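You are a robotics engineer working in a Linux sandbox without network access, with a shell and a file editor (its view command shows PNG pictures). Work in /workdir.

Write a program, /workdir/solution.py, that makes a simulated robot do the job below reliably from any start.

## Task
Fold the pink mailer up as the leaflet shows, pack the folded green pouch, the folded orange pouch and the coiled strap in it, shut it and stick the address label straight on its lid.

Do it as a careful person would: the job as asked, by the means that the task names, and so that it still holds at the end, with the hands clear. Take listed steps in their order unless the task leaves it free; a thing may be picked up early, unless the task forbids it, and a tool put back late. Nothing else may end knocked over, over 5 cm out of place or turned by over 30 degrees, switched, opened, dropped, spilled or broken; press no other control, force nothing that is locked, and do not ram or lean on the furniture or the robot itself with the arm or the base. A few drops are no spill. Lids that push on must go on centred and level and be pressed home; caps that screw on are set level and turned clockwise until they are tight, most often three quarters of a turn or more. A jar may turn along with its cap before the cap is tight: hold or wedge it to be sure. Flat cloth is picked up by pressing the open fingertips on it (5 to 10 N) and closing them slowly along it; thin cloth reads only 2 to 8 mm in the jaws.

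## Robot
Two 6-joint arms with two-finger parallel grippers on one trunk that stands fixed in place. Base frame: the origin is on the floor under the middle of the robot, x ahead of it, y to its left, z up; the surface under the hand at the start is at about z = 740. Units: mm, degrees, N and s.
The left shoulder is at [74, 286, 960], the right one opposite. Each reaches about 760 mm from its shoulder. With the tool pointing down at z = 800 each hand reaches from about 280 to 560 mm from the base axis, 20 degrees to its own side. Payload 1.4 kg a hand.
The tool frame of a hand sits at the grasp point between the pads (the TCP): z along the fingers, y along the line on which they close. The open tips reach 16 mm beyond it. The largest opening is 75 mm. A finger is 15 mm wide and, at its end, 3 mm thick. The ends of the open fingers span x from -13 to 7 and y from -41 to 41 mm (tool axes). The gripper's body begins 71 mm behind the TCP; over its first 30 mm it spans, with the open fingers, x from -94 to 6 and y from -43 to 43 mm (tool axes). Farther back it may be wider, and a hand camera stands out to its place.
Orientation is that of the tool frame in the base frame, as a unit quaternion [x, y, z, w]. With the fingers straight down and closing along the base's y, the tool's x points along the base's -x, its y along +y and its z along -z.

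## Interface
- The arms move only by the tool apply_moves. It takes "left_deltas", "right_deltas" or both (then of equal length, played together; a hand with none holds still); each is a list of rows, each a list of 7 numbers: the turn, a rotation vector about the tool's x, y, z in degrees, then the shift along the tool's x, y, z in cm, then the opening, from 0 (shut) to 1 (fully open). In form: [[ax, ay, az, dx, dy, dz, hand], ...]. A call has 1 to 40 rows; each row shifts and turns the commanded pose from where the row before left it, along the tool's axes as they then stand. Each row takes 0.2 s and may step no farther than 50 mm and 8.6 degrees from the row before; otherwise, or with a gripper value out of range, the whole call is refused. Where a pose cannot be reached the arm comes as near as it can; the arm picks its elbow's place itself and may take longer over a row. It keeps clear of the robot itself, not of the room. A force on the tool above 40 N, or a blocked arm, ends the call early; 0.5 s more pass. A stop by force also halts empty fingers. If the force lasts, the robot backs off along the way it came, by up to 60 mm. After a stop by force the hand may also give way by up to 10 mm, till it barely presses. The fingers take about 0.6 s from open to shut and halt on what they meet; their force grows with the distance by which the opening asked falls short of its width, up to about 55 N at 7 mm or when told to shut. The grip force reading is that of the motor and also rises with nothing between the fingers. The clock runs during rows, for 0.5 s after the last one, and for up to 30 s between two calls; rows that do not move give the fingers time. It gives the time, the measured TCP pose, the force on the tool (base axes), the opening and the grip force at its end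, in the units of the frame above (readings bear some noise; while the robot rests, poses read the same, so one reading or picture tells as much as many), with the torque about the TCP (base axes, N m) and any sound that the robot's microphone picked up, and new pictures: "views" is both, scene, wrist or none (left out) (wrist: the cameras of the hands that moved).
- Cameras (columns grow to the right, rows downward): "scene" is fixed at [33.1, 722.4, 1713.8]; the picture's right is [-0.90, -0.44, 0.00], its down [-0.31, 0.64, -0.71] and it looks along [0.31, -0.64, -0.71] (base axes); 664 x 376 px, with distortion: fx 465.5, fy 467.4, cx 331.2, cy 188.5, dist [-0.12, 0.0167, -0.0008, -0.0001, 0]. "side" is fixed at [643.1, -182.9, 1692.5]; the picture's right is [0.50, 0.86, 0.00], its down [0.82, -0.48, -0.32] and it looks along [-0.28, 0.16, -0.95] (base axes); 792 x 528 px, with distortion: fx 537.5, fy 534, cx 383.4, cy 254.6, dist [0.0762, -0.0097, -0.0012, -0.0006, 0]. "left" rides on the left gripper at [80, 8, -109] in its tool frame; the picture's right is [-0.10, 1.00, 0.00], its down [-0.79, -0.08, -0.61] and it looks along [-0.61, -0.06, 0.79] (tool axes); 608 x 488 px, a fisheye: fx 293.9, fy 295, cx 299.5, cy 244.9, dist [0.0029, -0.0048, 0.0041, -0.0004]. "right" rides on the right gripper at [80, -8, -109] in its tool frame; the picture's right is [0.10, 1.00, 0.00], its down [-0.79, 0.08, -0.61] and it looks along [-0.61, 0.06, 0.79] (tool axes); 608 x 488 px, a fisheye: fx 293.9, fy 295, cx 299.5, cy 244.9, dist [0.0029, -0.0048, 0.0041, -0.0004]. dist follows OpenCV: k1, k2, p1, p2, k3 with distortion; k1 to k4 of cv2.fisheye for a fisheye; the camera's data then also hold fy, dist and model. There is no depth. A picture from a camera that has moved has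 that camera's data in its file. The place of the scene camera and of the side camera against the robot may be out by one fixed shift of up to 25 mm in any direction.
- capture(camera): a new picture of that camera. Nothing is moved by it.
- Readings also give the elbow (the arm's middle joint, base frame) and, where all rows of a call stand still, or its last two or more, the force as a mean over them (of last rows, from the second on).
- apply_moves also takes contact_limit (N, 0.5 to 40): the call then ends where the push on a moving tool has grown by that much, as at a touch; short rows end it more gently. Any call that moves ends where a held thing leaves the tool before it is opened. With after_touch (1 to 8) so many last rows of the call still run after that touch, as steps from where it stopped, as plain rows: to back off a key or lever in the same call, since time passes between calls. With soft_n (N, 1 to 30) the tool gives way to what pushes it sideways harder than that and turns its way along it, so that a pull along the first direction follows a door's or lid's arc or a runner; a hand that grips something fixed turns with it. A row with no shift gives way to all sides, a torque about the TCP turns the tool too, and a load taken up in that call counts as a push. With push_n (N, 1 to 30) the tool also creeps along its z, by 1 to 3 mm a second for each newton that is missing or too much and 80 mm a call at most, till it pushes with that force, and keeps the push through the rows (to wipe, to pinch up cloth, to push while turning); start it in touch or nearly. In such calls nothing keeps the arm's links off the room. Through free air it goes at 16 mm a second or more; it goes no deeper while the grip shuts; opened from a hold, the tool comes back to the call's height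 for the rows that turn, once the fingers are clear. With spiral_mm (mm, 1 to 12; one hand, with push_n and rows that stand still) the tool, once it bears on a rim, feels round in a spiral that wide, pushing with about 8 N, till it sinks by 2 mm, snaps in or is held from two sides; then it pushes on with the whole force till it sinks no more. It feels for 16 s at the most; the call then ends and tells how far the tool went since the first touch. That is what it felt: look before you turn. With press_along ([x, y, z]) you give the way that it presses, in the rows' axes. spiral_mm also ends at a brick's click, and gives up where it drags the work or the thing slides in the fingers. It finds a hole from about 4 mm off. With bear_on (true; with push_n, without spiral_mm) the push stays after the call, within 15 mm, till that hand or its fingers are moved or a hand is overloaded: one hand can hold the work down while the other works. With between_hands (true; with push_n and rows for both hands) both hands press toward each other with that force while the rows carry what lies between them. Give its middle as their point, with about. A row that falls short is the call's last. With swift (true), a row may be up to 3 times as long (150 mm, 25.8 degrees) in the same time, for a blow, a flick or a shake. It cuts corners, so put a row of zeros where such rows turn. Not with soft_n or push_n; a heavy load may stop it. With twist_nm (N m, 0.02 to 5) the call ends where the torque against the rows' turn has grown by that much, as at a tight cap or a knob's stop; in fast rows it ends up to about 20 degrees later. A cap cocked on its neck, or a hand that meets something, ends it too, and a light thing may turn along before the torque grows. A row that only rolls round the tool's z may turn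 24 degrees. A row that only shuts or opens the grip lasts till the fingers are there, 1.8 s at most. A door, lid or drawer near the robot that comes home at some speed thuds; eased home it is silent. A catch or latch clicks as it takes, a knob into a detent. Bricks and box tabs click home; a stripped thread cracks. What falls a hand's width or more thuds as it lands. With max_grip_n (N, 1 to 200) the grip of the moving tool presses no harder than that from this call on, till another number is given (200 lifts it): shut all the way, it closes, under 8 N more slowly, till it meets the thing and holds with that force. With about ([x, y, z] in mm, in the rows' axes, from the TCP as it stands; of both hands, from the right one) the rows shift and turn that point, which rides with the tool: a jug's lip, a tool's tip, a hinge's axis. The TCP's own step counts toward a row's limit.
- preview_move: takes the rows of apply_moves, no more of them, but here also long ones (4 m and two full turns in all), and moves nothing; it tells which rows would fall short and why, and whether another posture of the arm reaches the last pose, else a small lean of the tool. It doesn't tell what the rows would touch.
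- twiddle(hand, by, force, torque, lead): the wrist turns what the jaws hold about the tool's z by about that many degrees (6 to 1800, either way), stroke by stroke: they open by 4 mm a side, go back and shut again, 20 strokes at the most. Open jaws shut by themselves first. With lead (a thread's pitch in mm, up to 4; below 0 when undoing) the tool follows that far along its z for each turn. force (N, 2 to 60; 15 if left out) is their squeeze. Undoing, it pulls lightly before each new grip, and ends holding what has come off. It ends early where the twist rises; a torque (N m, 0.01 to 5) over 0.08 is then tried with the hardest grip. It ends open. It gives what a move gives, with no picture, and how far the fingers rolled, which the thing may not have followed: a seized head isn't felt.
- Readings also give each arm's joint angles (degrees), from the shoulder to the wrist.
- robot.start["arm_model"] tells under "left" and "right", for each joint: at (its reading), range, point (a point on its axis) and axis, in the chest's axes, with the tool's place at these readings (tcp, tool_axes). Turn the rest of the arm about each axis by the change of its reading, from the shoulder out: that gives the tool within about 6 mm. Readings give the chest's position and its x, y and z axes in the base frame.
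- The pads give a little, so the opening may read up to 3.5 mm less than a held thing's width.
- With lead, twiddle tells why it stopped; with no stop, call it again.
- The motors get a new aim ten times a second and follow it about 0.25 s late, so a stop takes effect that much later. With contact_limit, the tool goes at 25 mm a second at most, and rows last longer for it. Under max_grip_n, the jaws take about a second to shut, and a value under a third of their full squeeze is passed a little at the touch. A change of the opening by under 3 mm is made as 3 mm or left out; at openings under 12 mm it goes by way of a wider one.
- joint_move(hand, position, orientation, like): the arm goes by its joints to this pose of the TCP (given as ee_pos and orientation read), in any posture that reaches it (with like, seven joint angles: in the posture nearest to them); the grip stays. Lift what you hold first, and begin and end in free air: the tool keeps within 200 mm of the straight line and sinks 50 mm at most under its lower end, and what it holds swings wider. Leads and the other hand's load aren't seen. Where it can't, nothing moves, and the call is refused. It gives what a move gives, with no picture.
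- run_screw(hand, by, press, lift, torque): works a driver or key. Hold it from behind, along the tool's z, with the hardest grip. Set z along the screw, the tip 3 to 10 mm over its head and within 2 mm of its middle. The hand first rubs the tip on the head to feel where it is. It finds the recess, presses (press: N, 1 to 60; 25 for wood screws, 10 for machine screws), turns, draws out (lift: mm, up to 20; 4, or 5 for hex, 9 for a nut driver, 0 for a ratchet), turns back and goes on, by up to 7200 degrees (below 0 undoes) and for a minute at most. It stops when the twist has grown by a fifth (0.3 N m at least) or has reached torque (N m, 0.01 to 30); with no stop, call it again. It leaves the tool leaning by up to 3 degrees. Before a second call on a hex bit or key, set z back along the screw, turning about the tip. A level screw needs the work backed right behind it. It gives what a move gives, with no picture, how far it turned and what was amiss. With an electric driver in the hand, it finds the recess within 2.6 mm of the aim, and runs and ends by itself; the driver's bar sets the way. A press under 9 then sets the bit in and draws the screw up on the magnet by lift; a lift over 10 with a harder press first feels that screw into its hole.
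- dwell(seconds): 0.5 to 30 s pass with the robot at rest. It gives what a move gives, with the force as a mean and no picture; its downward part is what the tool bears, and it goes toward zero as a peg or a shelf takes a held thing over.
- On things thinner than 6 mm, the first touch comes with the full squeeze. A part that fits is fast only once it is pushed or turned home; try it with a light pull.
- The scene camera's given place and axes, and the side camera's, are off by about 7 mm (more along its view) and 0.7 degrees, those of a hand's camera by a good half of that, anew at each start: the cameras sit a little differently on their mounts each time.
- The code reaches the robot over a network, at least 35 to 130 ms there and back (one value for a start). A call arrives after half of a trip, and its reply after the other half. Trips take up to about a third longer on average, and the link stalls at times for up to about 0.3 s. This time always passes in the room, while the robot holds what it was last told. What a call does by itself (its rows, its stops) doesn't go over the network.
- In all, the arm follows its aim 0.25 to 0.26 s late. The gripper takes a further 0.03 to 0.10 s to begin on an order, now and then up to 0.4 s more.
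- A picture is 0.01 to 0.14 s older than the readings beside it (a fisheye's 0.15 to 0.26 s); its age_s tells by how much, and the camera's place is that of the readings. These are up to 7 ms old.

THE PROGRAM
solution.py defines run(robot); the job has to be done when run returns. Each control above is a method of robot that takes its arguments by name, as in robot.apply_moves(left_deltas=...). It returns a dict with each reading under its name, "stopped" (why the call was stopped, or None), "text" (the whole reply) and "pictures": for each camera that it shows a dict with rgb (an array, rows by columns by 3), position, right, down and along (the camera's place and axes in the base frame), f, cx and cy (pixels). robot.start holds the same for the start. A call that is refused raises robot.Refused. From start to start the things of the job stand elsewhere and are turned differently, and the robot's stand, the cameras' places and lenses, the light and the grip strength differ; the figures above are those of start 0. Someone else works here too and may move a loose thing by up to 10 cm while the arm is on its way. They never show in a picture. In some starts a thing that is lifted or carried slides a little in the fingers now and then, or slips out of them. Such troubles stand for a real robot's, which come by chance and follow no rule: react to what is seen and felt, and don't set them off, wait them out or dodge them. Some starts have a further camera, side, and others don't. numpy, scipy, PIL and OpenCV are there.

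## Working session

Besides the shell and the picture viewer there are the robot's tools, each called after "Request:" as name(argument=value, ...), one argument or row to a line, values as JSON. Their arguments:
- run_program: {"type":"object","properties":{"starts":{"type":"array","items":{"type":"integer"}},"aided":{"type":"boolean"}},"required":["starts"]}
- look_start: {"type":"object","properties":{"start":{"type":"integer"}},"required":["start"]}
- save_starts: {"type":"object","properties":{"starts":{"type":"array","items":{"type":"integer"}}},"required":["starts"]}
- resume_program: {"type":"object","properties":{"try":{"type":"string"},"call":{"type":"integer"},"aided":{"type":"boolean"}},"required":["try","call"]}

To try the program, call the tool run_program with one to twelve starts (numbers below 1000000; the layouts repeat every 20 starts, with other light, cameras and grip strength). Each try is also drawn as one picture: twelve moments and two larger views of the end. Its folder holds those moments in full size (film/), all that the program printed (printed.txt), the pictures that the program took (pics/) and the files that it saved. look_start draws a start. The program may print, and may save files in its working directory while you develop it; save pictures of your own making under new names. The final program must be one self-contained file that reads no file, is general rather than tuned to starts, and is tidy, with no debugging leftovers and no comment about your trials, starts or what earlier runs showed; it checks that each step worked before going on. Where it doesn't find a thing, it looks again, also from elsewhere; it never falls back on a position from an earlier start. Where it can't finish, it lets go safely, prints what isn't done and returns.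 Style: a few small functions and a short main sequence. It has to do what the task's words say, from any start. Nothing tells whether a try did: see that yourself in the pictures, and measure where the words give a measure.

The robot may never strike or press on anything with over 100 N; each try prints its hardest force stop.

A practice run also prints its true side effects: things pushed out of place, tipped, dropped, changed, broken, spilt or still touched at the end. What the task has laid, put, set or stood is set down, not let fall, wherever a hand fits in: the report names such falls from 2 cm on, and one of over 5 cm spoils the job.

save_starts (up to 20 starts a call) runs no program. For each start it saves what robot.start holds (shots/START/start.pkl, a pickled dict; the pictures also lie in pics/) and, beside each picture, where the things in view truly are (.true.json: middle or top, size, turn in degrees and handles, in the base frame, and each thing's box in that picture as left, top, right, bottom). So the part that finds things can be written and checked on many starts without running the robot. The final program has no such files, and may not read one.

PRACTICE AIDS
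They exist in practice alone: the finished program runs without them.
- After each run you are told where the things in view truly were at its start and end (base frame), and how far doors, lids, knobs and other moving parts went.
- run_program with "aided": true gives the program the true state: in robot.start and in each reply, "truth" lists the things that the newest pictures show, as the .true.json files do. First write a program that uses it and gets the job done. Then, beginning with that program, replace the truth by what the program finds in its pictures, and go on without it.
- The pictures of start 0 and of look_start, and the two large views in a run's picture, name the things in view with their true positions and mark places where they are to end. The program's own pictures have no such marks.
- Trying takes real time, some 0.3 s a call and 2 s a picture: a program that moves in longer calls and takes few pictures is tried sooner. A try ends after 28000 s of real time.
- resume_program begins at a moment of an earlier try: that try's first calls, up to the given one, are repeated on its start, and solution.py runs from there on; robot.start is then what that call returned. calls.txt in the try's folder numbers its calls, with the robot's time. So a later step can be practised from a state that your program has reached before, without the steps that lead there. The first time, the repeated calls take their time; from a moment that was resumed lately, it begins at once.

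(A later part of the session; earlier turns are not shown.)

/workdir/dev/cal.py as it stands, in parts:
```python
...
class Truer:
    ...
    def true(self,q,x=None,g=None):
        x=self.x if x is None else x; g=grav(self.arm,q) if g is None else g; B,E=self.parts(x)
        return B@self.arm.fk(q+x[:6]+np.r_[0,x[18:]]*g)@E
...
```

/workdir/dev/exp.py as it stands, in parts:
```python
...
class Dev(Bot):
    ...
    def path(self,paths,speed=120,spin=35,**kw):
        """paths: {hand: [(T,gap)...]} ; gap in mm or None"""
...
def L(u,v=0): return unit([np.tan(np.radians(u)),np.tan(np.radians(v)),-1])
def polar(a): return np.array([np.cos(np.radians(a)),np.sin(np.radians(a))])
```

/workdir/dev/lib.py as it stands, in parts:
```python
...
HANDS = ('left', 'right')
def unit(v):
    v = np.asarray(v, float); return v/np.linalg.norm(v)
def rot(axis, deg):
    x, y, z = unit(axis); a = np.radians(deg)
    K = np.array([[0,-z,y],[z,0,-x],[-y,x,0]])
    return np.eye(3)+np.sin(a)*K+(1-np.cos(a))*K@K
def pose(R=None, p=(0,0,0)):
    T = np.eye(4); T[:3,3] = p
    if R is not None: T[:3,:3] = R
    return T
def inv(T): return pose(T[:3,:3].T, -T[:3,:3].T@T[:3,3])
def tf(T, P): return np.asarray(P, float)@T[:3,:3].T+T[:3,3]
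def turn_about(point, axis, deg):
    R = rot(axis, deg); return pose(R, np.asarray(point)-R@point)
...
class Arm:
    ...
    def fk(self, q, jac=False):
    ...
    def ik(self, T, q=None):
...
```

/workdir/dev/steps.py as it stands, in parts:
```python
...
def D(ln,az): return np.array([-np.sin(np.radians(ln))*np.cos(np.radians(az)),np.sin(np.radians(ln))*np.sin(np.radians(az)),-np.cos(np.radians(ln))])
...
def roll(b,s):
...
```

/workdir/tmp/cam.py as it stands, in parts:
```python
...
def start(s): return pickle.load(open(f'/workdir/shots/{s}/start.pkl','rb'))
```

```bash
cd /workdir; cat dev/steps.py; cat solution.py
```

```text
from exp import *
def inner(b,s,a,gap,r=38,v=0,M=None):
    u,z=np.array([156.8,1.4])+6.8*polar(a/2)+r*polar(a); c,n=polar(a)
    return b.W(s,[u,v,z],[-c,0,-n],gap=gap,M=M)
def press(b,h,H,depth=-16):
    b.path({h:[H(90),H(25)]}); b.path({h:[H(depth)]},40); b.tell(h,'press')
def curl(b,s,v=0):
    h=HAND[s]; O=lambda u,z,ln=15: b.W(s,[u,v,z],L(-ln),gap=36,pad=X)
    b.path({h:[O(240,90),O(238,12)]}); b.path({h:[O(235,-2),O(197,-2)]},20); b.path({h:[O(195,20),O(188,46),O(175,46,35)]},12); b.wait(2); b.look('curl')
    b.path({h:[O(190,46,35),O(235,30,35)]},60)
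def handle(b,s,v=0):
    h=HAND[s]; O=lambda u,z,ln=45,gap=30: b.W(s,[u,v,z],L(-ln),gap=gap,pad=X)
    b.path({h:[O(240,30),O(235,5)]}); b.path({h:[O(200,5),O(192,18),inner(b,s,40,12,v=v)]},40)
    b.path({h:[inner(b,s,40,0,v=v)]*2}); b.tell(h,'pinch')
def wing(b,a,u=112,r=122,hinge=56.6,ln=55):
    v,z=np.array([hinge,1.4])+r*polar(a); return b.W(1,[u,v,z],L(-ln))
def frame(x,y,yaw): return pose(rot(Z,yaw),[x,y,740])
def cage(b,G):
    C=lambda s,u,v,z,M: b.W(s,[u,v,z],L(-10,5),M=M)
    both=lambda *w:{HAND[s]:[C(s,*x) for x in w] for s in(1,-1)}
    M=b.M
    b.path(both((155,73,80,M),(155,73,15,M)))
    D=[blend(M,G,t) for t in np.linspace(0,1,6)]
    b.path(both((155,73,-4,M),(141,62,-4,M),*[(141,60,-4,m) for m in D],(141,54,-4,G)),50)
    b.path(both((152,70,-2,G),(155,73,60,G)),80); b.M=G; b.look('moved',follow=True)
def D(ln,az): return np.array([-np.sin(np.radians(ln))*np.cos(np.radians(az)),np.sin(np.radians(ln))*np.sin(np.radians(az)),-np.cos(np.radians(ln))])
def plate(b,a,u,r,ln=60,az=15,off=0,s=1):
    v,z=np.array([56.6,1.4])+r*polar(a)+off*polar(a-90); return b.W(s,[u,v,z],D(ln,az))
def tuck(b,a,gap,u=55,r=197,beta=20,M=None,dz=0):
    rad=np.r_[0,polar(a)]; c,s=polar(beta)
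    return b.W(1,np.array([u,56.6,1.4+dz])+r*rad,-X*c-rad*s,x=-rad,gap=gap,M=M)
def front(b,a,u,r,ln,az,off=0,s=-1):
    v,z=np.array([56.6,1.4])+r*polar(a)+off*polar(a-90); return b.W(s,[u,-v,z],D(ln,az))
# ---- v4 primitives
def hold(b,s,u=170,v=0,F=20,ln=20,fw=0,x=(0,-1,0),z=2.7):
    h=HAND[s]; H=lambda dz,f=0:b.W(s,[u,v,z+dz],L(-ln,fw),x=x,force=(0,0,-f))
    b.path({h:[H(70),H(12)]}); b.path({h:[H(0),H(0,F)]},30); b.tell(h,'hold')
def unhold(b,s,d=70):
    h=HAND[s]; b.path({h:[(b.goal[h],None),b.up(h,d)]})
def curl(b,s,p,d,x,tilt,span,F=23,side=0):
    h=HAND[s]; d=np.array(d,float)
    def C(z,t,g,f=0): return b.W(s,[*p,z],rot(d,side)@(-Z*polar(t)[0]+d*polar(t)[1]),x=x,gap=g,pad=-d,force=(0,0,-f),at=np.interp(t,(-3,3),(.35,1)))
    b.path({h:[C(70,-3,75),C(12,-3,75)]}); b.path({h:[C(2.7,-3,75),C(2.7,-3,75,F)]},30)
    T,g,w=C(2.7,-3,67,F); b.path({h:[(T,span,w)]*6},max_grip_n=8); b.tell(h,'shut')
    g=b.last[h+'_finger_gap']
    b.path({h:[(T,span,w) for T,_,w in (C(2.7,t,g,F) for t in np.linspace(-3,tilt,6))]},spin=10); b.tell(h,'tilt')
def uncurl(b,s):
    h=HAND[s]; b.path({h:[(b.goal[h],75,b.load[h])]*3+[(b.goal[h],75),b.up(h,50)]},max_grip_n=200)
def margin(b,h,T): return b.tr[h].command(T)[2] if True else 0
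def carry(b,name,to,yaw):
    t=b.look('item',('side',))[name]; c=np.array(t['centre']); h='right'
    for ln in range(0,46,5):
        az=np.degrees(np.arctan2(c[1]+300,c[0]-60)); R=rot(Z,az)@aim(lean(X,ln),-X); T=pose(R,[c[0],c[1],745+ln/8]-R@[0,0,14])
        if min(margin(b,h,T),margin(b,h,pose(None,[0,0,60])@T))>6: break
    G=pose(rot(Z,yaw-az),[*to,0])@pose(None,[-c[0],-c[1],0])@T; U=lambda T,z:pose(None,[0,0,z])@T
    b.path({h:[(U(T,70),75)]}); b.path({h:[(T,75)]},60); b.path({h:[(T,0)]*6},max_grip_n=20); b.tell(h,'grasp')
    b.path({h:[(U(T,30),0),(U(G,30),0),(G,0)]}); b.path({h:[(G,75)]*3+[(U(G,100),75)]},max_grip_n=200)
def back_wall(b):
    def P(a,u,r,ln,az,f=0,off=0):
        v,z=np.array([56.6,1.4])+r*polar(a)+off*polar(a-90); return b.W(1,[u,v,z],D(ln,az),force=np.r_[0,f*polar(a+90)])
    b.path({'right':[P(25,170,160,45,30),P(8,125,195,60,30)]})
    curl(b,-1,(110,48),Y,(1,0,0),5,60); b.look('curl',('left',))
    b.path({'right':[P(2,100,198,62,30),P(3,56,198,62,30)]},60); b.tell('right'); uncurl(b,-1); b.look('under',('right',))
    hold(b,-1,50,-35,F=20,ln=25,x=(1,0,0))
    up=lambda A:[P(a,np.interp(a,(5,25),(55,48)),198-max(0,a-60)/3,62,30-a/3.2,min(a/15,1.2),min(a/10,5)) for a in A]
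    b.path({'right':up(np.arange(5,81,5))},100); b.tell('right'); b.look('up',('right',)); b.wait(2)
    b.path({'right':[w[:2] for w in up(np.arange(75,24,-10))]},100); unhold(b,-1); b.look('low',('right',),True)
    hold(b,-1,152,-15,ln=30)
    b.path({'right':up(np.arange(30,96,5))+[P(105,10,175,55,0,1.3,5),P(120,-20,150,48,0,1.5,5),P(141,-20,140,45,0,1.8,5)]},100); b.tell('right'); b.look('over',('right',))
    b.wait(7); b.look('over',('right',))
    b.path({'right':[P(120,-20,140,45,0,.5,5),P(100,0,140,48,10,0,5),P(80,30,140,50,10,0,5),P(62,60,140,50,15,0,5),P(62,200,140,45,15,0,5)]},100); b.look('rest',('right','side'),True)
def cage_front(b,G):
    C=lambda s,u,v,z,M,f=(0,0,0): b.W(s,[u,v,z],L(-10,0),x=(1,0,0),M=M,force=f)
    both=lambda *w:{HAND[s]:[C(s,*x) for x in w] for s in(1,-1)}
    M=b.M
    b.path(both((163,-72,80,M),(163,-72,15,M)))
    b.path(both((163,-72,0,M,(0,0,-2)),*[(148,-60,0,blend(M,G,t),(-2,2,-2)) for t in np.linspace(0,1,6)]),50)
    b.path(both((160,-70,2,G),(163,-72,60,G)),80); b.M=G; b.look('moved',follow=True)
def front_wall(b):
    curl(b,1,(72,-46),-Y,(1,0,0),17,56,F=21); b.look('curl',('right',)); b.wait(5); uncurl(b,1); b.look('rest',('right',),True)
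    def P(a,r,n=0,f=0,ln=28,depth=0):
        v,z=np.array([56.6,1.4])+r*polar(a)+1.4*polar(a-90); F=f*polar(a+90)-n*polar(a)
        return b.W(1,[65,-v,z],L(-np.interp(a,(10,90),(5,30)),ln),x=(1,0,0),gap=np.interp(a,(60,100),(45,25)),pad=-Y,depth=depth,force=(0,-F[0],F[1]))
    b.path({'right':[P(60,80,ln=10,depth=9),P(30,78,depth=9),P(8,70,depth=9)]}); hold(b,-1,50,8,F=25,ln=35,x=(1,0,0))
    b.path({'right':[P(8,60,depth=9),P(8,60,4,0,depth=9)]},25); b.tell('right'); b.look('pad',('right',))
    for A in((12,20,30),(40,50,60),(70,80,90,100,110,120,130,136)):
        b.path({'right':[P(a,60,np.interp(a,(20,55),(4,0)),min(3.8,(a-8)/4),depth=9) if a<=60 else P(a,51,0,4.5,ln=30-(a-60)/8) for a in A]},30); b.tell('right'); b.look(f'a{A[-1]}',('right',))
    b.wait(7); b.look('held',('right',))
    b.path({'right':[P(a,51,0,f,ln=25) for a,f in((120,2),(100,0),(80,0),(62,0))]+[P(62,90)]},60); b.look('rest',('right','side'),True)
def precurl(b,s):
    curl(b,s,(150,0),X,(0,-1,0),38,55); b.wait(4); b.look('curl',(HAND[s],)); uncurl(b,s)
    b.path({HAND[s]:[b.W(s,[230,0,110],L(-10),gap=40)]}); b.look('rest',(HAND[s],),True)
def ear(b,s,k,wall=77):
    """k=-1 front, +1 back"""
    h=HAND[s]; up=np.r_[0,k*polar(wall)[0],polar(wall)[1]]; inn=np.r_[0,-k*polar(wall)[1],polar(wall)[0]]
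    def E(e,off=5,f=0,hgt=26,r=38):
        c,n=polar(e); rad=c*X+n*inn; tan=-n*X+c*inn
        z=D(48,np.interp(e,(0,70),(15,42))) if k>0 else D(np.interp(e,(30,100),(55,45)),np.interp(e,(0,90),(28,10)))
        return b.W(s,np.array([92.4,k*56.6,1.4])+hgt*up+r*rad-off*tan,z,force=f*tan)
    b.path({h:[E(0,30,hgt=100,r=110),E(0,30,r=80,hgt=35),E(0,25)]})
    b.path({h:[E(e,6,min(2,e/10)) for e in range(0,133,12)]},60); b.tell(h); b.wait(3); b.look('ear',(h,))
    b.path({h:[E(e) for e in (105,85,65,45)]+[E(40,15,hgt=80,r=70)]},80); b.look('rest',(h,))
def roll(b,s):
    h=HAND[s]; O=np.array([95.7,1.4])
    def C(al,ga,r,ln,f=0,gap=0,az=30):
        u,z=O+61.1*polar(al)+6.8*polar((al+ga)/2)+r*polar(ga)+2*polar(ga-90); fu,fz=f*polar(ga+90)
        return b.W(s,[u,-5,z],D(ln,az),force=(fu,0,fz),gap=gap)
    S=lambda u,z,ln=57:b.W(s,[u,-5,z],D(ln,15))
    b.path({h:[S(250,70,45),S(245,12)]}); b.path({h:[S(240,3),S(200,3)]},40); b.tell(h); b.look('under',(h,))
    b.path({h:[C(al,al+30,30,57,1.5,az=15+al/6) for al in range(0,51,10)]+[C(al,al+33,28,55,2.5) for al in range(60,91,10)]},60); b.tell(h); b.look('up',(h,))
    V=lambda u,z,gap,f=(0,0,0):b.W(s,[u,-5,z],L(0,22),gap=gap,pad=-X,force=f)
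    b.path({h:[C(90,140,30,45,3,az=35),C(90,160,30,32,3.5,az=55),V(62,74,0,(-.5,0,-3.5))]},50); b.tell(h); b.look('over',(h,))
    b.path({h:[V(62,74,72,(-.5,0,-3.5))]*2+[V(62,45,72,(0,0,-3.5))]},50); b.tell(h); b.look('down',(h,))
    b.path({h:[V(62,42,40,(0,0,-3)),V(68,28,30,(0,0,-2))]},20); b.tell(h); b.look('in',(h,))
    b.path({h:[V(78,25,19),V(87,25,10)]},10); b.tell(h); b.look('near',(h,))
    T=V(87,25,10)[0]; b.path({h:[(T,0)]*4}); b.tell(h); b.look('pinch',(h,))
    b.path({h:[(T,30)]*3}); b.look('open',(h,'side'))
def shove(b,G):
    P=lambda v,z,M=None:b.W(1,[0,v,z],L(0,42),gap=75,M=M)
    b.path({'right':[b.W(1,[200,-10,150],L(-20,10)),P(0,90),P(30,14)]}); b.path({'right':[P(50,14),P(55,14,G),P(20,30,G),P(0,90,G)]},50); b.M=G; b.look('pushed',follow=True)
def probe(b,h,T):
    """text of preview for going to T"""
    C=b.tr[h].command(T)[0]; D_=inv(b.cmd[h])@C
    t=b.robot.preview_move(**{h+'_deltas':[[float(x) for x in(*rotvec(D_[:3,:3]),*(D_[:3,3]/10),.6)]]})['text']; b.n+=1
    return t
import sys; sys.path.insert(0,'/workdir/dev')
from steps import *
def study(b,s,p,d,x,tilts,grip,F):
    h=HAND[s]; d=np.array(d,float)
    def C(z,t,g,f=0): return b.W(s,[*p,z],-Z*polar(t)[0]+d*polar(t)[1],x=x,gap=g,pad=-d,force=(0,0,-f),at=np.interp(t,(-3,3),(.35,1)))
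    b.path({h:[C(50,-3,75),C(12,-3,75)]}); b.path({h:[C(2.7,-3,75),C(2.7,-3,75,F)]},30)
    T,g,w=C(2.7,-3,69,F); b.path({h:[(T,45,w)]*8},max_grip_n=grip); g=b.last[h+'_finger_gap']; out=[(g,b.last[h+'_grasp_force'])]
    for t in tilts:
        T,_,w=C(2.7,t,g,F); b.path({h:[(T,45,w)]},spin=12); out.append((t,b.last[h+'_finger_gap'],b.last[h+'_grasp_force']))
    print(s,grip,F,out); b.look('end',(h,)); uncurl(b,s)
    hold(b,s,210,F=8,ln=0); b.wait(2); unhold(b,s,50); b.look('flat',(h,),True)
def run(robot):
    b=Dev(robot,('032_start1',10))
    for grip,F in((4,23),(6,23),(8,23),(6,16)):
        for s in(1,-1): study(b,s,(151,0),X,(0,-1,0),(5,15,25,35),grip,F)
```

View /workdir/tmp/leaf.png

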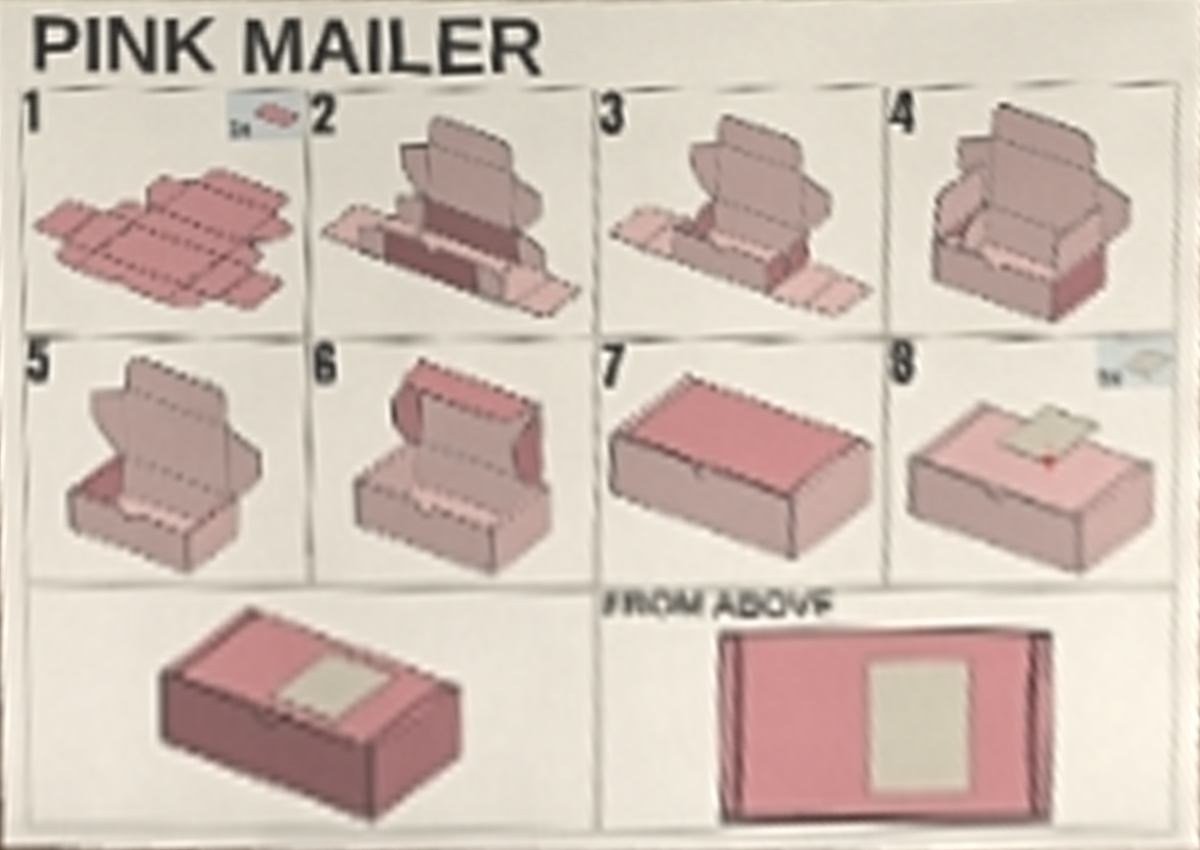

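```bash
cd /workdir; cat dev/flat.py dev/dry.py tmp/log.sh tmp/show.py; python - <<'E'
import json,glob
f=sorted(glob.glob('shots/1/**/*side*.true.json',recursive=True))[0]
d=json.load(open(f))
for t in (d if isinstance(d,list) else d.get('things',d)): print(t)
E
```

```text
from lib import *
from scipy import ndimage
TH=2.7
half=[(0,-106.5),(7,-109.5),(10,-116.6),(93.5,-116.6),(93.5,-115),(120,-113),(144,-99.5),(144,-63.5),(140,-59.5),(96,-59.5),(96,-57.6),(156.3,-57.6),(156.3,-53),(222,-50.3),(222,50.3),(156.3,53),(156.3,57.6),(96,57.6),(96,59.5),(140,59.5),(144,63.5),(144,99.5),(120,113),(93.5,115),(93.5,117.3),(85,117.3),(85,121),(97.5,123.5),(109,131),(120,142.5),(135.7,165),(135.7,202),(85,220),(85,226.7),(80,226.7),(80,260),(78,269),(74,275.5),(68,279.5),(60,281),(0,281)]
def sample(poly,step=5):
    poly=np.array(poly,float); P=[];N=[]
    for a,b in zip(poly,np.roll(poly,-1,0)):
        L=np.linalg.norm(b-a)
        if L<4: continue
        n=max(1,int(L/step))
        for s in (np.arange(n)+.5)/n: P.append(a+(b-a)*s); N.append([(b-a)[1]/L,-(b-a)[0]/L])
    return np.array(P),np.array(N)
def model(half):
    out=half+[(-u,v) for u,v in half[::-1]]
    P,N=sample(out)
    keep=~((np.abs(np.abs(P[:,1])-59)<2)&(np.abs(P[:,0])<144))&~((np.abs(P[:,1]-118)<5)&(np.abs(P[:,0])<100))
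    P,N=P[keep],N[keep]
    return np.c_[P,np.full(len(P),TH)],np.c_[N,np.zeros(len(N))]
def magenta(rgb):
    f=cv2.GaussianBlur(rgb.astype(np.float32),(0,0),0.8)
    return (f[...,0]+f[...,2]-2*f[...,1]), f.sum(2)/3
def grab(img,px): return cv2.remap(img,px[...,0].astype(np.float32),px[...,1].astype(np.float32),cv2.INTER_LINEAR,borderValue=np.nan if img.ndim==2 else 0)
def fit(c,C,P,N,radii=(36,28,20,14,8,5,4,4),mask=None):
    """C: camera pose in the mailer frame"""
    m,I=magenta(c['rgb']); q=np.clip(m/(I+15),0.03,0.25)
    for rad in radii:
        Pc=tf(inv(C),P); px=project(c,Pc); t=project(c,tf(inv(C),P+np.cross(Z,N)*.5))-px
        n=np.c_[t[:,1],-t[:,0]]; n/=np.linalg.norm(n,axis=1)[:,None]
        n*=np.sign(((project(c,tf(inv(C),P+N*.5))-px)*n).sum(1))[:,None]
        s=np.arange(-rad-3,rad+3.01,.5); pts=px[:,None]+s[None,:,None]*n[:,None]
        prof=grab(q,pts); g=prof[:,:-6]-prof[:,6:]; g=ndimage.gaussian_filter1d(np.nan_to_num(g),1,axis=1); ss=s[3:-3]
        k=np.argmax(g*(1-.5*(ss/(rad+2))**2),1); st=g[np.arange(len(k)),k]
        d=ss[k]
        # subpixel: half level of the linear magenta
        pl=grab(m,px[:,None]+(d[:,None]+np.arange(-3,3.01,.5))[...,None]*n[:,None])
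        hi=pl[:,:2].mean(1);lo=pl[:,-2:].mean(1)
        d=d+(np.clip((pl-lo[:,None])/(hi-lo+1e-6)[:,None],0,1).sum(1)-6.5)*.5
        o=px+(d+4)[:,None]*n
        col=grab(c['rgb'].astype(np.float32),o[:,None])[:,0]
        ok=(st>0.09)&np.isfinite(d)&(Pc[:,2]>0)
        if mask is not None: ok&=grab(mask.astype(np.float32),(px+np.nan_to_num(d)[:,None]*n)[:,None])[:,0]<.01
        d=np.nan_to_num(d)
        Jm=np.stack([((project(c,tf(inv(C@expm(e*.01)),P))-px)*n).sum(1)/.01 for e in np.eye(6)],1)
        x=np.zeros(6)
        for _ in range(8):
            r=d-Jm@x; w=ok/(1+(r/(max(rad/6,.6)))**2)**2
            H=(Jm*w[:,None]).T@Jm+np.diag([.01]*3+[.1]*3)
            x=np.linalg.solve(H,(Jm*w[:,None]).T@d)
        C=C@expm(x)
    scale=((project(c,tf(inv(C),P+N*.5))-project(c,tf(inv(C),P)))*n).sum(1)*2
    return C,dict(r=r,ok=ok,w=w,H=H,px=px,scale=scale)
# offline IK/clearance check of solution.py: python dev/dry.py [start]
import sys,os; sys.path.insert(0,'/workdir/dev'); sys.path.insert(0,'/workdir')
from exp import *
import exp
from scipy.spatial import cKDTree
def body(arm,q,gap):
    """spheres (x,y,z,r) of hand and forearm"""
    T,_,P,A=arm.fk(q,True); g=gap/2; S=[]
    for s in(-1,1):
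        S+=[(0,s*(g+2),12,5),(-10,s*(g+4),-8,12),(-20,s*(g+9),-30,18),(-55,s*(g+12),-45,18),(-10,s*(g+12),-50,18)]
        S+=[(x,s*25,-75,22) for x in(-12,-44,-76)]
    S+=[(-44,0,-110,32),(-44,0,-140,32),(0,0,-125,10),(30,0,-120,10),(60,0,-118,10),(85,0,-115,20)]
    S=np.array(S,float); S[:,:3]=tf(T,S[:,:3]); o=tf(T,[-44,0,-166])
    R=[(*(o+d*A[4]),32) for d in(-40,0,45)]+[(*(P[3]+(P[2]-P[3])*t),36) for t in np.linspace(0,1,7)]
    return np.vstack([S,R])
class Fake:
    class Refused(Exception): pass
    def __init__(s,start): s.start=start; s.b=None
    def reply(s):
        r=dict(s.b.last); r.update(text='',stopped=None)
        for h in HANDS:
            C=s.b.cmd[h]; q=s.b.arm[h].ik(C,s.b.q(h))[0] if h not in s.q else s.q[h]
            r[h+'_ee_pos']=C[:3,3]; r[h+'_orientation']=Rot.from_matrix(C[:3,:3]).as_quat(); r[h+'_joint angles']=np.insert(q,2,0); r[h+'_finger_gap']=s.b.grip[h]*75
        return r
    def apply_moves(s,**k):
        b=s.b; rows={h:k.get(h+'_deltas') for h in HANDS}; T={h:b.cmd[h] for h in HANDS}; seq={h:[] for h in HANDS}
        n=max(len(r) for r in rows.values() if r)
        for h in HANDS:
            for r in (rows[h] or [[0]*6+[b.grip[h]]]*n)[::-1]:
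                seq[h].insert(0,(T[h],r[6]*75)); T[h]=T[h]@inv(pose(Rot.from_rotvec(np.radians(r[:3])).as_matrix(),np.array(r[3:6])*10))
        s.q={h:b.q(h) for h in HANDS}; worst={}
        for i in range(n):
            B={}
            for h in HANDS:
                s.q[h],m=b.arm[h].ik(seq[h][i][0],s.q[h]); B[h]=body(b.arm[h],s.q[h],seq[h][i][1]); S=B[h]
                d=np.hypot(np.maximum(S[:,0]-110,0),np.maximum(np.abs(S[:,2]-890)-30,0))-S[:,3]
                for key,v in((h+' ik',m),(h+' bar',d.min()),(h+' table',(S[10:,2]-S[10:,3]).min()-740+12 if 0 else 99)): worst[key]=min(worst.get(key,(999,0)),(round(v),i))
            a,c=B.values(); d=(np.linalg.norm(a[:,None,:3]-c[None,:,:3],axis=2)-a[:,None,3]-c[None,:,3]).min(); worst['arms']=min(worst.get('arms',(999,0)),(round(d),i))
        bad={k:v for k,v in worst.items() if v[0]<(5 if 'ik' in k else 25)}
        if bad: print('   DRY',b.n+1,'rows',n,bad,file=sys.stderr)
        return s.reply()
    def preview_move(s,**k): return {'text':''}
    def dwell(s,seconds): return s.reply()
sn=int(sys.argv[1]) if len(sys.argv)>1 else 1
os.makedirs(f'/workdir/tmp/dry_start{sn}',exist_ok=True); os.chdir(f'/workdir/tmp/dry_start{sn}')
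st=pickle.load(open(f'/workdir/shots/{sn}/start.pkl','rb'))
import json
if 'truth' not in st:
    d=json.load(open(sorted(glob.glob(f'/workdir/shots/{sn}/pics/*side.true.json'))[0])); st['truth']=d if isinstance(d,list) else d.get('things',d)
f=Fake(st); f.q={}
init=Dev.__init__
def __init__(self,robot,resume=None):
    init(self,robot,resume); sys.stdout=sys.__stdout__; f.b=self
Dev.__init__=__init__; Dev.tell=lambda *a,**k:None; Dev.save=lambda s:None; Dev.strict=False
def look(self,tag='',cams=('side',),*a,**k): self.n+=len(cams); return truth(st)
Dev.look=look
import solution; solution.run(f); print('dry done',f.b.n)
cat $(ls -d /workdir/runs/* | tail -1)/log.txt | sed 's/ moved/ mv/; s/ z 74[012].0 tilt 0//; s/  */ /g; s/\[ /[/g; s/ t=[0-9.]*//; s/ mv \[-\?0\. -\?0\.\] -\?0//' | sed -E 's/ [A-Za-z]+=-?[012]\b//g; s/\.[0-9]?([] ])/\1/g' | cut -c1-170 | awk -v n=${1:-0} '{k=$1; gsub(/[^0-9]/,"",k)} k+0>=n || /\.\.|!!|\?\?/'
import sys,glob,pickle; sys.path.insert(0,'/workdir/dev'); sys.path.insert(0,'/workdir/tmp')
from lib import *
from mont import mont
# show.py run cam [numbers|a-b] -> tmp/o.png ; fixed cameras are cropped round the mailer
run=sorted(glob.glob('/workdir/runs/*'+sys.argv[1]+'*'))[-1] if sys.argv[1]!='last' else sorted(glob.glob('/workdir/runs/*'))[-1]
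cams=sys.argv[2].split(','); sel=sys.argv[3] if len(sys.argv)>3 else '0-9999'; cols=int(sys.argv[4]) if len(sys.argv)>4 else 4; W=int(sys.argv[5]) if len(sys.argv)>5 else 400
R=float(sys.argv[6]) if len(sys.argv)>6 else 240
want=set()
for p in sel.split(','):
    a=p.split('-'); want|=set(range(int(a[0]),int(a[-1])+1))
ims=[]
for f in sorted(glob.glob(run+'/snap_*.pkl')):
    c=pickle.load(open(f,'rb'))
    if c['n'] not in want or (c['cam'] not in cams and cams!=['all']): continue
    im=c['rgb'][...,::-1].copy()
    if c['cam'] in('side','scene'):
        ctr=np.array(c['centre'] if 'centre' in c else truth(c)['pink mailer']['centre'])+[20,0,30]; Pc=tf(inv(cam_pose(c)),ctr); p=project(c,Pc); r=R*c['f']/Pc[2]
        A=np.float32([[W/2/r,0,W/2-p[0]*W/2/r],[0,W/2/r,W*.4-p[1]*W/2/r]]); im=cv2.warpAffine(im,A,(W,int(W*.8)),flags=cv2.INTER_CUBIC)
    else: im=cv2.resize(im,(W,int(W*.8)),interpolation=cv2.INTER_AREA if W<600 else cv2.INTER_CUBIC)
    cv2.putText(im,f"{c['n']} {c['tag']}",(4,16),0,.5,(0,255,255),1,cv2.LINE_AA); ims.append(im)
cv2.imwrite('/workdir/tmp/o.png',mont(ims,min(cols,len(ims)))); print(run,len(ims))
{'name': 'pink mailer', 'centre': [390.0, 30.0, 741.0], 'size': [191.0, 113.0, 3.0], 'yaw': -79.0, 'tilt': 0, 'foot_top_z': [740.0, 743.0], 'box': [382, 239, 458, 340]}
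{'name': 'folded green pouch', 'centre': [590.0, -368.0, 749.0], 'size': [96.0, 46.0, 18.0], 'yaw': -75.0, 'tilt': 0, 'foot_top_z': [740.0, 758.0], 'box': [298, 85, 331, 133]}
{'name': 'pink mailer inside', 'top': [394.0, 31.0, 743.0], 'size': [147.0, 86.0], 'yaw': -79.0}
{'name': 'folded orange pouch', 'centre': [447.0, -394.0, 749.0], 'size': [96.0, 46.0, 18.0], 'yaw': 95.0, 'tilt': 0, 'foot_top_z': [740.0, 758.0], 'box': [367, 70, 394, 117]}
{'name': 'coiled strap', 'centre': [584.0, -140.0, 749.0], 'size': [41.0, 39.0, 18.0], 'yaw': -96.0, 'tilt': 0, 'foot_top_z': [740.0, 758.0], 'box': [312, 205, 333, 226]}
{'name': 'address label', 'centre': [617.0, 230.0, 815.0], 'size': [60.0, 80.0, 0.0], 'yaw': -74.0, 'tilt': 0, 'foot_top_z': [815.0, 816.0], 'box': [287, 377, 337, 422]}
{'name': 'pink mailer left inner wall', 'centre': [353.0, 220.0, 741.0], 'handles': [[349.0, 242.0, 741.0]], 'moves': 'turns', 'axis': [0.98, 0.19, 0.0], 'pivot': [359.0, 191.0, 741.0], 'now': 0.0, 'shut_open': [90.0, 0.0], 'box': [415, 359, 471, 400]}
{'name': 'pink mailer left wall top', 'centre': [359.0, 188.0, 741.0], 'moves': 'turns', 'axis': [0.98, 0.19, 0.0], 'pivot': [360.0, 184.0, 741.0], 'now': 0.0, 'shut_open': [90.0, 0.0], 'box': [414, 356, 465, 372]}
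{'name': 'pink mailer left outer wall', 'centre': [366.0, 154.0, 741.0], 'moves': 'turns', 'axis': [0.98, 0.19, 0.0], 'pivot': [372.0, 124.0, 741.0], 'now': -0.0, 'shut_open': [90.0, 0.0], 'box': [405, 327, 466, 370]}
{'name': 'pink mailer left front ear', 'centre': [283.0, 129.0, 741.0], 'handles': [[284.0, 149.0, 741.0]], 'moves': 'turns', 'axis': [0.98, 0.19, 0.0], 'pivot': [286.0, 104.0, 741.0], 'now': -0.0, 'shut_open': [90.0, 0.0], 'box': [459, 318, 488, 349]}
{'name': 'pink mailer left back ear', 'centre': [452.0, 162.0, 741.0], 'handles': [[444.0, 180.0, 741.0]], 'moves': 'turns', 'axis': [0.98, 0.19, 0.0], 'pivot': [458.0, 137.0, 741.0], 'now': 0.0, 'shut_open': [90.0, 0.0], 'box': [378, 339, 409, 368]}
{'name': 'pink mailer left lid wing', 'centre': [539.0, 168.0, 741.0], 'handles': [[547.0, 191.0, 741.0]], 'moves': 'turns', 'axis': [0.98, 0.19, 0.0], 'pivot': [541.0, 145.0, 741.0], 'now': 0.0, 'shut_open': [90.0, 0.0], 'box': [327, 342, 375, 377]}
```

```bash
cd /workdir; cat > dev/box.py <<'E'
from lib import *
from scipy.spatial import ConvexHull
MID=1.35
def rect(u0,u1,v0,v1): return [(u0,v0),(u1,v0),(u1,v1),(u0,v1)]
def sym(h): return h+[(-u,v) for u,v in h[::-1]]
PAN={'base':(None,None,None,rect(-95.7,95.7,-56.6,56.6)),
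 'front':('base',(0,-56.6),-X,sym([(0,-106.5),(7,-109.5),(10,-116.6),(93.5,-116.6),(93.5,-56.6)])),
 'back':('base',(0,56.6),X,rect(-93.5,93.5,56.6,117.3)),
 'lid':('back',(0,117.3),X,rect(-85,85,117.3,227.1)),
 'tuck':('lid',(0,227.1),X,sym([(80,227.1),(80,260),(78,269),(74,275.5),(68,279.5),(60,281)]))}
for s,n in((1,'R'),(-1,'L')):
    m=lambda P,k=1:[(s*u,k*v) for u,v in P]
    ear=[(92.4,59.5),(140,59.5),(144,63.5),(144,99.5),(120,113),(92.4,115)]
    PAN.update({n+'out':('base',(s*95.7,0),-s*Y,m(rect(95.7,156.8,-57.6,57.6))),n+'top':(n+'out',(s*156.8,0),-s*Y,m(rect(156.8,163.6,-53,53))),
      n+'inn':(n+'top',(s*163.6,0),-s*Y,m([(163.6,-53),(222,-50.3),(222,50.3),(163.6,53)])),
      n+'fear':('front',(s*92.4,0),-s*Y,m(ear,-1)),n+'bear':('back',(s*92.4,0),-s*Y,m(ear)),
      n+'wing':('lid',(s*85,0),-s*Y,m([(85,121),(97.5,123.5),(109,131),(120,142.5),(135.7,165),(135.7,202),(85,220)]))})
def frames(a):
    F={}
    for n,(p,o,ax,_) in PAN.items(): F[n]=np.eye(4) if p is None else F[p]@turn_about([*o,MID],ax,a.get(n,0))
    return F
def grid(poly,step=2.5):
    P=np.array(poly,float); out=[]
    for a,b in zip(P,np.roll(P,-1,0)): out+=list(np.linspace(a,b,int(np.linalg.norm(b-a)/step)+2))
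    lo,hi=P.min(0),P.max(0)
    out+=[(u,v) for u in np.arange(lo[0],hi[0],step) for v in np.arange(lo[1],hi[1],step) if cv2.pointPolygonTest(P.astype(np.float32),(u,v),False)>0]
    return np.c_[out,np.full(len(out),MID)]
GRID={n:grid(p[3]) for n,p in PAN.items()}
def cyl(a,b,r,n=10):
    a,b=np.array(a,float),np.array(b,float); d=unit(b-a); e=unit(np.cross(d,[.3,.5,.8])); f=np.cross(d,e)
    return [p+r*(np.cos(t)*e+np.sin(t)*f) for p in(a,b) for t in np.arange(n)*2*np.pi/n]
def boxp(x,y,z): return [(a,b,c) for a in x for b in y for c in z]
def hand_parts(gap):
    g=gap/2; H={}
    for s in(1,-1):
        H[f'tip{s:+d}']=boxp((-6,7),(s*g,s*(g+2.8)),(16,))+boxp((-33,7),(s*g,s*(g+7)),(-9,))
        H[f'fin{s:+d}']=boxp((-33,7),(s*g,s*(g+7)),(-9,))+boxp((-94,7),(s*g,s*(g+27)),(-50,-62))
    H['body']=boxp((-94,7),(-48,48),(-65,-101)); H['neck']=cyl((-44,0,-100),(-44,0,-166),32)
    H['cam']=boxp((62,105),(-25,25),(-100,-135)); H['stalk']=boxp((0,70),(-15,15),(-112,-130))
    return {k:np.array(v,float) for k,v in H.items()}
def arm_parts(arm,q,T,gap):
    H={k:tf(T,v) for k,v in hand_parts(gap).items()}
    F,_,P,A=arm.fk(q,True); E=T@inv(F); P=tf(E,P); A=A@E[:3,:3].T; o=tf(T,[-44,0,-166])
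    H['wrist']=np.array(cyl(o-40*A[4],o+75*A[4],30)); H['fore']=np.array(cyl(P[3],P[2],36))
    return H
def gaps(H,a,skip=()):
    """H: hulls in the mailer frame -> {(part,panel):clearance}"""
    F=frames(a); out={}
    for k,V in H.items():
        eq=ConvexHull(V).equations; out[k,'table']=V[:,2].min(); lo,hi=V.min(0)-15,V.max(0)+15
        for n,G in GRID.items():
            if n in skip: continue
            P=tf(F[n],G); P=P[((P>lo)&(P<hi)).all(1)]
            if len(P): out[k,n]=(P@eq[:,:3].T+eq[:,3]).max(1).min()-MID
    return out
def draw(Hs,a,views=((0,0),(90,0),(0,90)),W=420,R=210,ctr=(30,20,80)):
    F=frames(a); ims=[]
    for az,el in views:
        im=np.full((W,W,3),255,np.uint8); V=rot(X,-(90-el))@rot(Z,-az)
        px=lambda P:(((np.asarray(P)-ctr)@V.T)[:,:2]*[1,-1]*W/2/R*16+W*8).astype(np.int32)
        for H,col in zip(Hs,((170,170,170),(230,190,140))):
            for k,P in H.items(): cv2.polylines(im,[cv2.convexHull(px(P))],True,(0,0,0) if k[:3] in('tip','fin') else col,1,cv2.LINE_AA,4)
        for n,p in PAN.items(): cv2.polylines(im,[px(tf(F[n],np.c_[p[3],np.full(len(p[3]),MID)]))],True,(180,0,220),1,cv2.LINE_AA,4)
        ims.append(im)
    return np.hstack(ims)
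E
cat > dev/plan.py <<'E'
# offline pose design: from plan import *
from exp import *
from box import *
class Off:
    W=Dev.W
    def __init__(s,x=400,y=0,yaw=-90):
        s.M=pose(rot(Z,yaw),[x,y,740]); s0=pickle.load(open('/workdir/shots/1/start.pkl','rb')); s.arm={h:Arm(s0,h) for h in HANDS}
    def parts(s,h,w):
        q,m=s.arm[h].ik(w[0]); return arm_parts(s.arm[h],q,w[0],w[1]),q,m
    def check(s,h,w,a,tag='',lim=8,other=None,ignore=()):
        H,q,m=s.parts(h,w); xs=min(V[:,0].min() for k,V in H.items() if k!='fore'); H={k:tf(inv(s.M),V) for k,V in H.items()}
        g={k:v for k,v in gaps(H,a).items() if v<lim and k[1] not in ignore}; best={}
        for (p,n),v in g.items(): best[n]=min(best.get(n,(99,'')),(v,p))
        o=''
        if other is not None:
            O={k:tf(inv(s.M),V) for k,V in s.parts('left' if h=='right' else 'right',other)[0].items()}; o=' arms %.0f %s %s'%apart(H,O)
        print(tag,f'ik {m:.0f} x {xs:.0f}',' '.join(f'{n}:{p}{v:+.0f}' for n,(v,p) in best.items())+o); return H
def dense(V): return (V[:,None,None]+np.linspace(0,.5,4)[:,None]*(V[None,:,None]-V[:,None,None])).reshape(-1,3)
def apart(A,B):
    from scipy.spatial import cKDTree
    best=(999,'','')
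    for k,V in A.items():
        eq=ConvexHull(V).equations; t=cKDTree(dense(V))
        for n,U in B.items():
            P=dense(U); d=(P@eq[:,:3].T+eq[:,3]).max(1).min()
            if d>0: d=(d+t.query(P)[0].min())/2
            best=min(best,(d,k,n))
    return best
E
cat > tmp/p1.py <<'E'
import sys; sys.path.insert(0,'/workdir/dev')
from plan import *
from steps import D
b=Off(); ims=[]
hold=b.W(-1,[50,0,2.7],L(-25,0),x=(1,0,0))
for k,name in((-1,'Rfear'),(1,'Rbear')):
  wall=77; up=np.r_[0,k*polar(wall)[0],polar(wall)[1]]; inn=np.r_[0,-k*polar(wall)[1],polar(wall)[0]]
  def E(e,off=5,f=0,hgt=26,r=38):
        c,n=polar(e); rad=c*X+n*inn; tan=-n*X+c*inn
        z=D(48,np.interp(e,(0,70),(15,42))) if k>0 else D(np.interp(e,(30,100),(55,45)),np.interp(e,(0,90),(28,10)))
        return b.W(1,np.array([92.4,k*56.6,1.4])+hgt*up+r*rad-off*tan,z,force=f*tan)
  for e in(0,30,60,90,110,130):
    a={'front':77,'back':77,name:e,'Rinn':10}
    H=b.check('right',E(e,6),a,f'{name} {e}',other=hold)
    if e in(0,110): ims.append(draw([H],a,W=330))
b.check('left',hold,a,'hold')
cv2.imwrite('/workdir/tmp/o.png',np.vstack(ims))
E
python tmp/p1.py
```

```text
Rfear 0 ik 22 x 177 Rfear:tip+1-4 arms 135 tip-1 fin-1
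Rfear 30 ik 31 x 205 Rfear:tip+1-3 arms 128 tip-1 fin-1
Rfear 60 ik 42 x 232 Rfear:tip+1+1 arms 117 tip-1 fin-1
Rfear 90 ik 46 x 251 Rfear:tip+1+1 arms 103 tip-1 fin-1
Rfear 110 ik 48 x 252 Rfear:tip+1-0 arms 92 body body
Rfear 130 ik 49 x 247 Rfear:tip+1-1 arms 81 body body
Rbear 0 ik 43 x 336 Rbear:tip+1-4 arms 125 body fin+1
Rbear 30 ik 49 x 300 Rbear:tip+1-4 arms 115 body fin-1
Rbear 60 ik 44 x 271 Rbear:tip+1-2 arms 99 body fin-1
Rbear 90 ik 40 x 259 Rbear:tip+1+1 arms 81 body fin-1
Rbear 110 ik 41 x 259 Rbear:tip+1+2 arms 70 body fin-1
Rbear 130 ik 43 x 264 Rbear:tip+1+2 Rwing:fin+1+2 arms 59 body fin-1
hold ik 63 x 351 table:tip+1-0 base:tip-1-3
```

View /workdir/tmp/o.png

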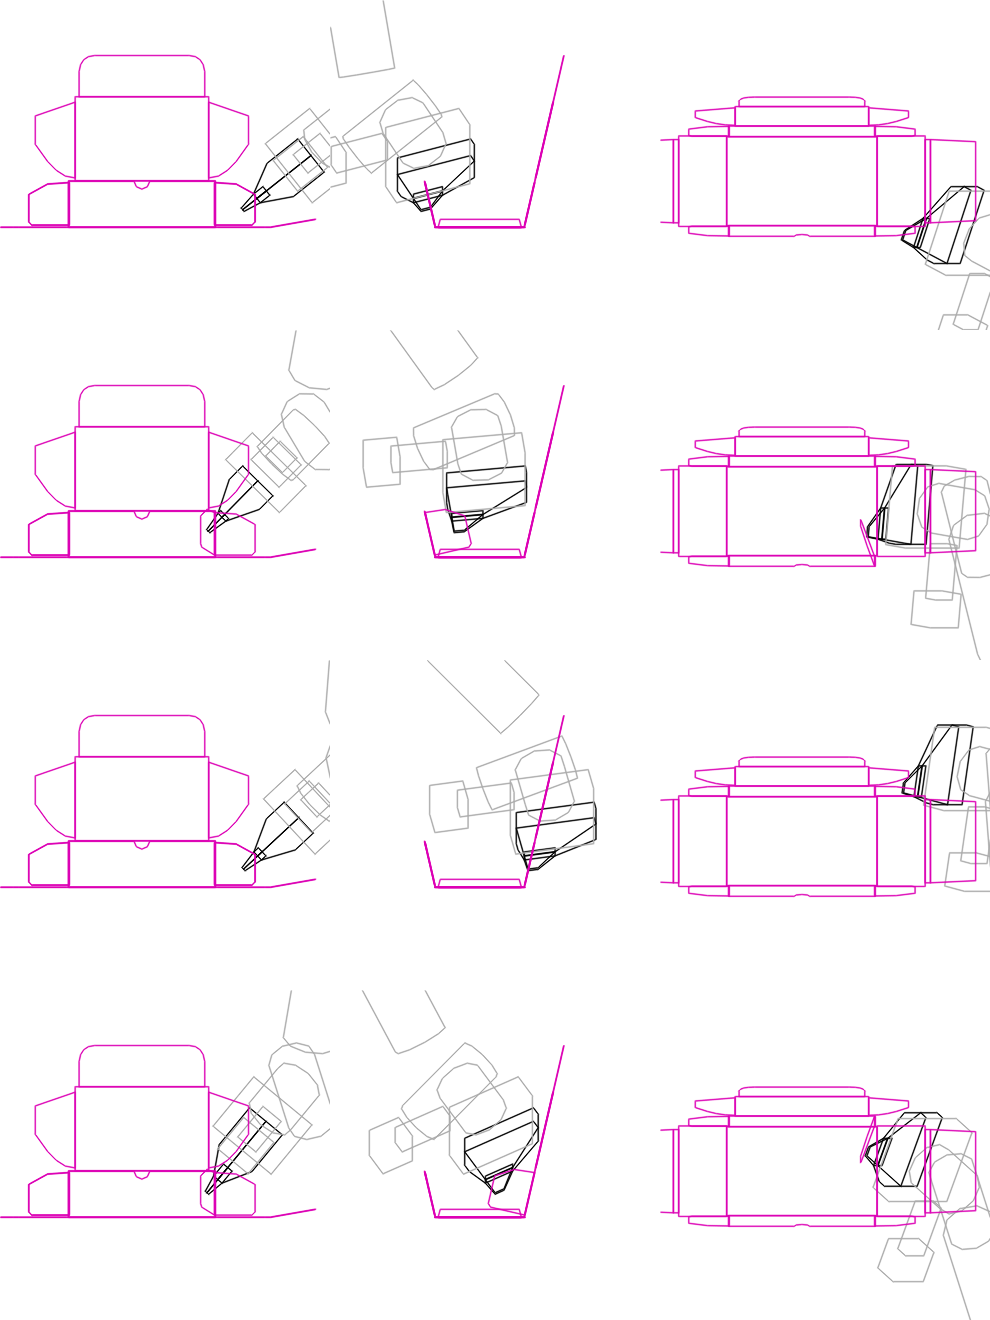

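```bash
cd /workdir; cat > tmp/p1.py <<'E'
import sys; sys.path.insert(0,'/workdir/dev')
from plan import *
from steps import D
b=Off(); ims=[]; s=1
hold=b.W(-1,[50,0,2.7],L(-25,0),x=(1,0,0))
O=np.array([95.7,1.4])
def C(al,ga,r,ln,f=0,gap=0,az=30):
    u,z=O+61.1*polar(al)+6.8*polar((al+ga)/2)+r*polar(ga)+3*polar(ga-90); fu,fz=f*polar(ga+90)
    return b.W(s,[u,-5,z],D(ln,az),force=(fu,0,fz),gap=gap)
V=lambda u,z,gap,f=(0,0,0):b.W(s,[u,-5,z],L(0,22),gap=gap,pad=-X,force=f)
A=lambda al,ga:{'front':77,'back':76,'Rfear':85,'Rbear':85,'Lfear':85,'Lbear':85,'Rout':al,'Rtop':(ga-al)/2,'Rinn':(ga-al)/2}
for tag,w,a in [('c0',C(0,30,40,57,az=15),A(0,30)),('c40',C(40,70,40,57,az=22),A(40,70)),('c90',C(90,120,45,55),A(90,120)),('140',C(90,140,45,45,az=35),A(90,140)),('160',C(90,160,45,32,az=55),A(90,160)),('180',V(47,70,0),A(90,180)),('open',V(47,70,72),A(90,180)),('dn',V(55,35,60),A(90,220)),('in',V(72,25,30),A(90,250)),('pinch',V(87,20,10),A(90,270))]:
    H=b.check('right',w,a,tag,other=hold,lim=12)
    if tag in('c90','open','in'): ims.append(draw([H,{k:tf(inv(b.M),v) for k,v in b.parts('left',hold)[0].items()}],a,W=330))
cv2.imwrite('/workdir/tmp/o.png',np.vstack(ims))
E
python tmp/p1.py
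```

```text
c0 ik 31 x 260 Rinn:tip+1-4 arms 181 tip-1 fin-1
c40 ik 36 x 248 Rinn:tip+1-1 arms 130 tip-1 fin-1
c90 ik 38 x 237 Rinn:tip+1-1 arms 53 tip+1 fin-1
140 ik 44 x 238 Rinn:tip+1-1 arms 46 tip+1 fin-1
160 ik 54 x 235 Rinn:tip+1-1 arms 40 body body
180 ik 58 x 241 Rinn:tip+1-1 arms 10 body body
open ik 61 x 241 Rinn:tip+1-1 arms 22 fin+1 body
dn ik 63 x 241 Rinn:tip+1-3 arms 21 fin+1 fin-1
in ik 62 x 241 Rinn:tip+1+0 Rout:fin-1+5 Rtop:tip-1+5 Rfear:fin-1+4 Rbear:tip-1+4 arms 32 body fin-1
pinch ik 61 x 241 Rout:fin-1-0 Rtop:fin-1-0 Rinn:fin+1+1 Rfear:fin-1-1 Rbear:fin-1-1 arms 37 body fin-1
```

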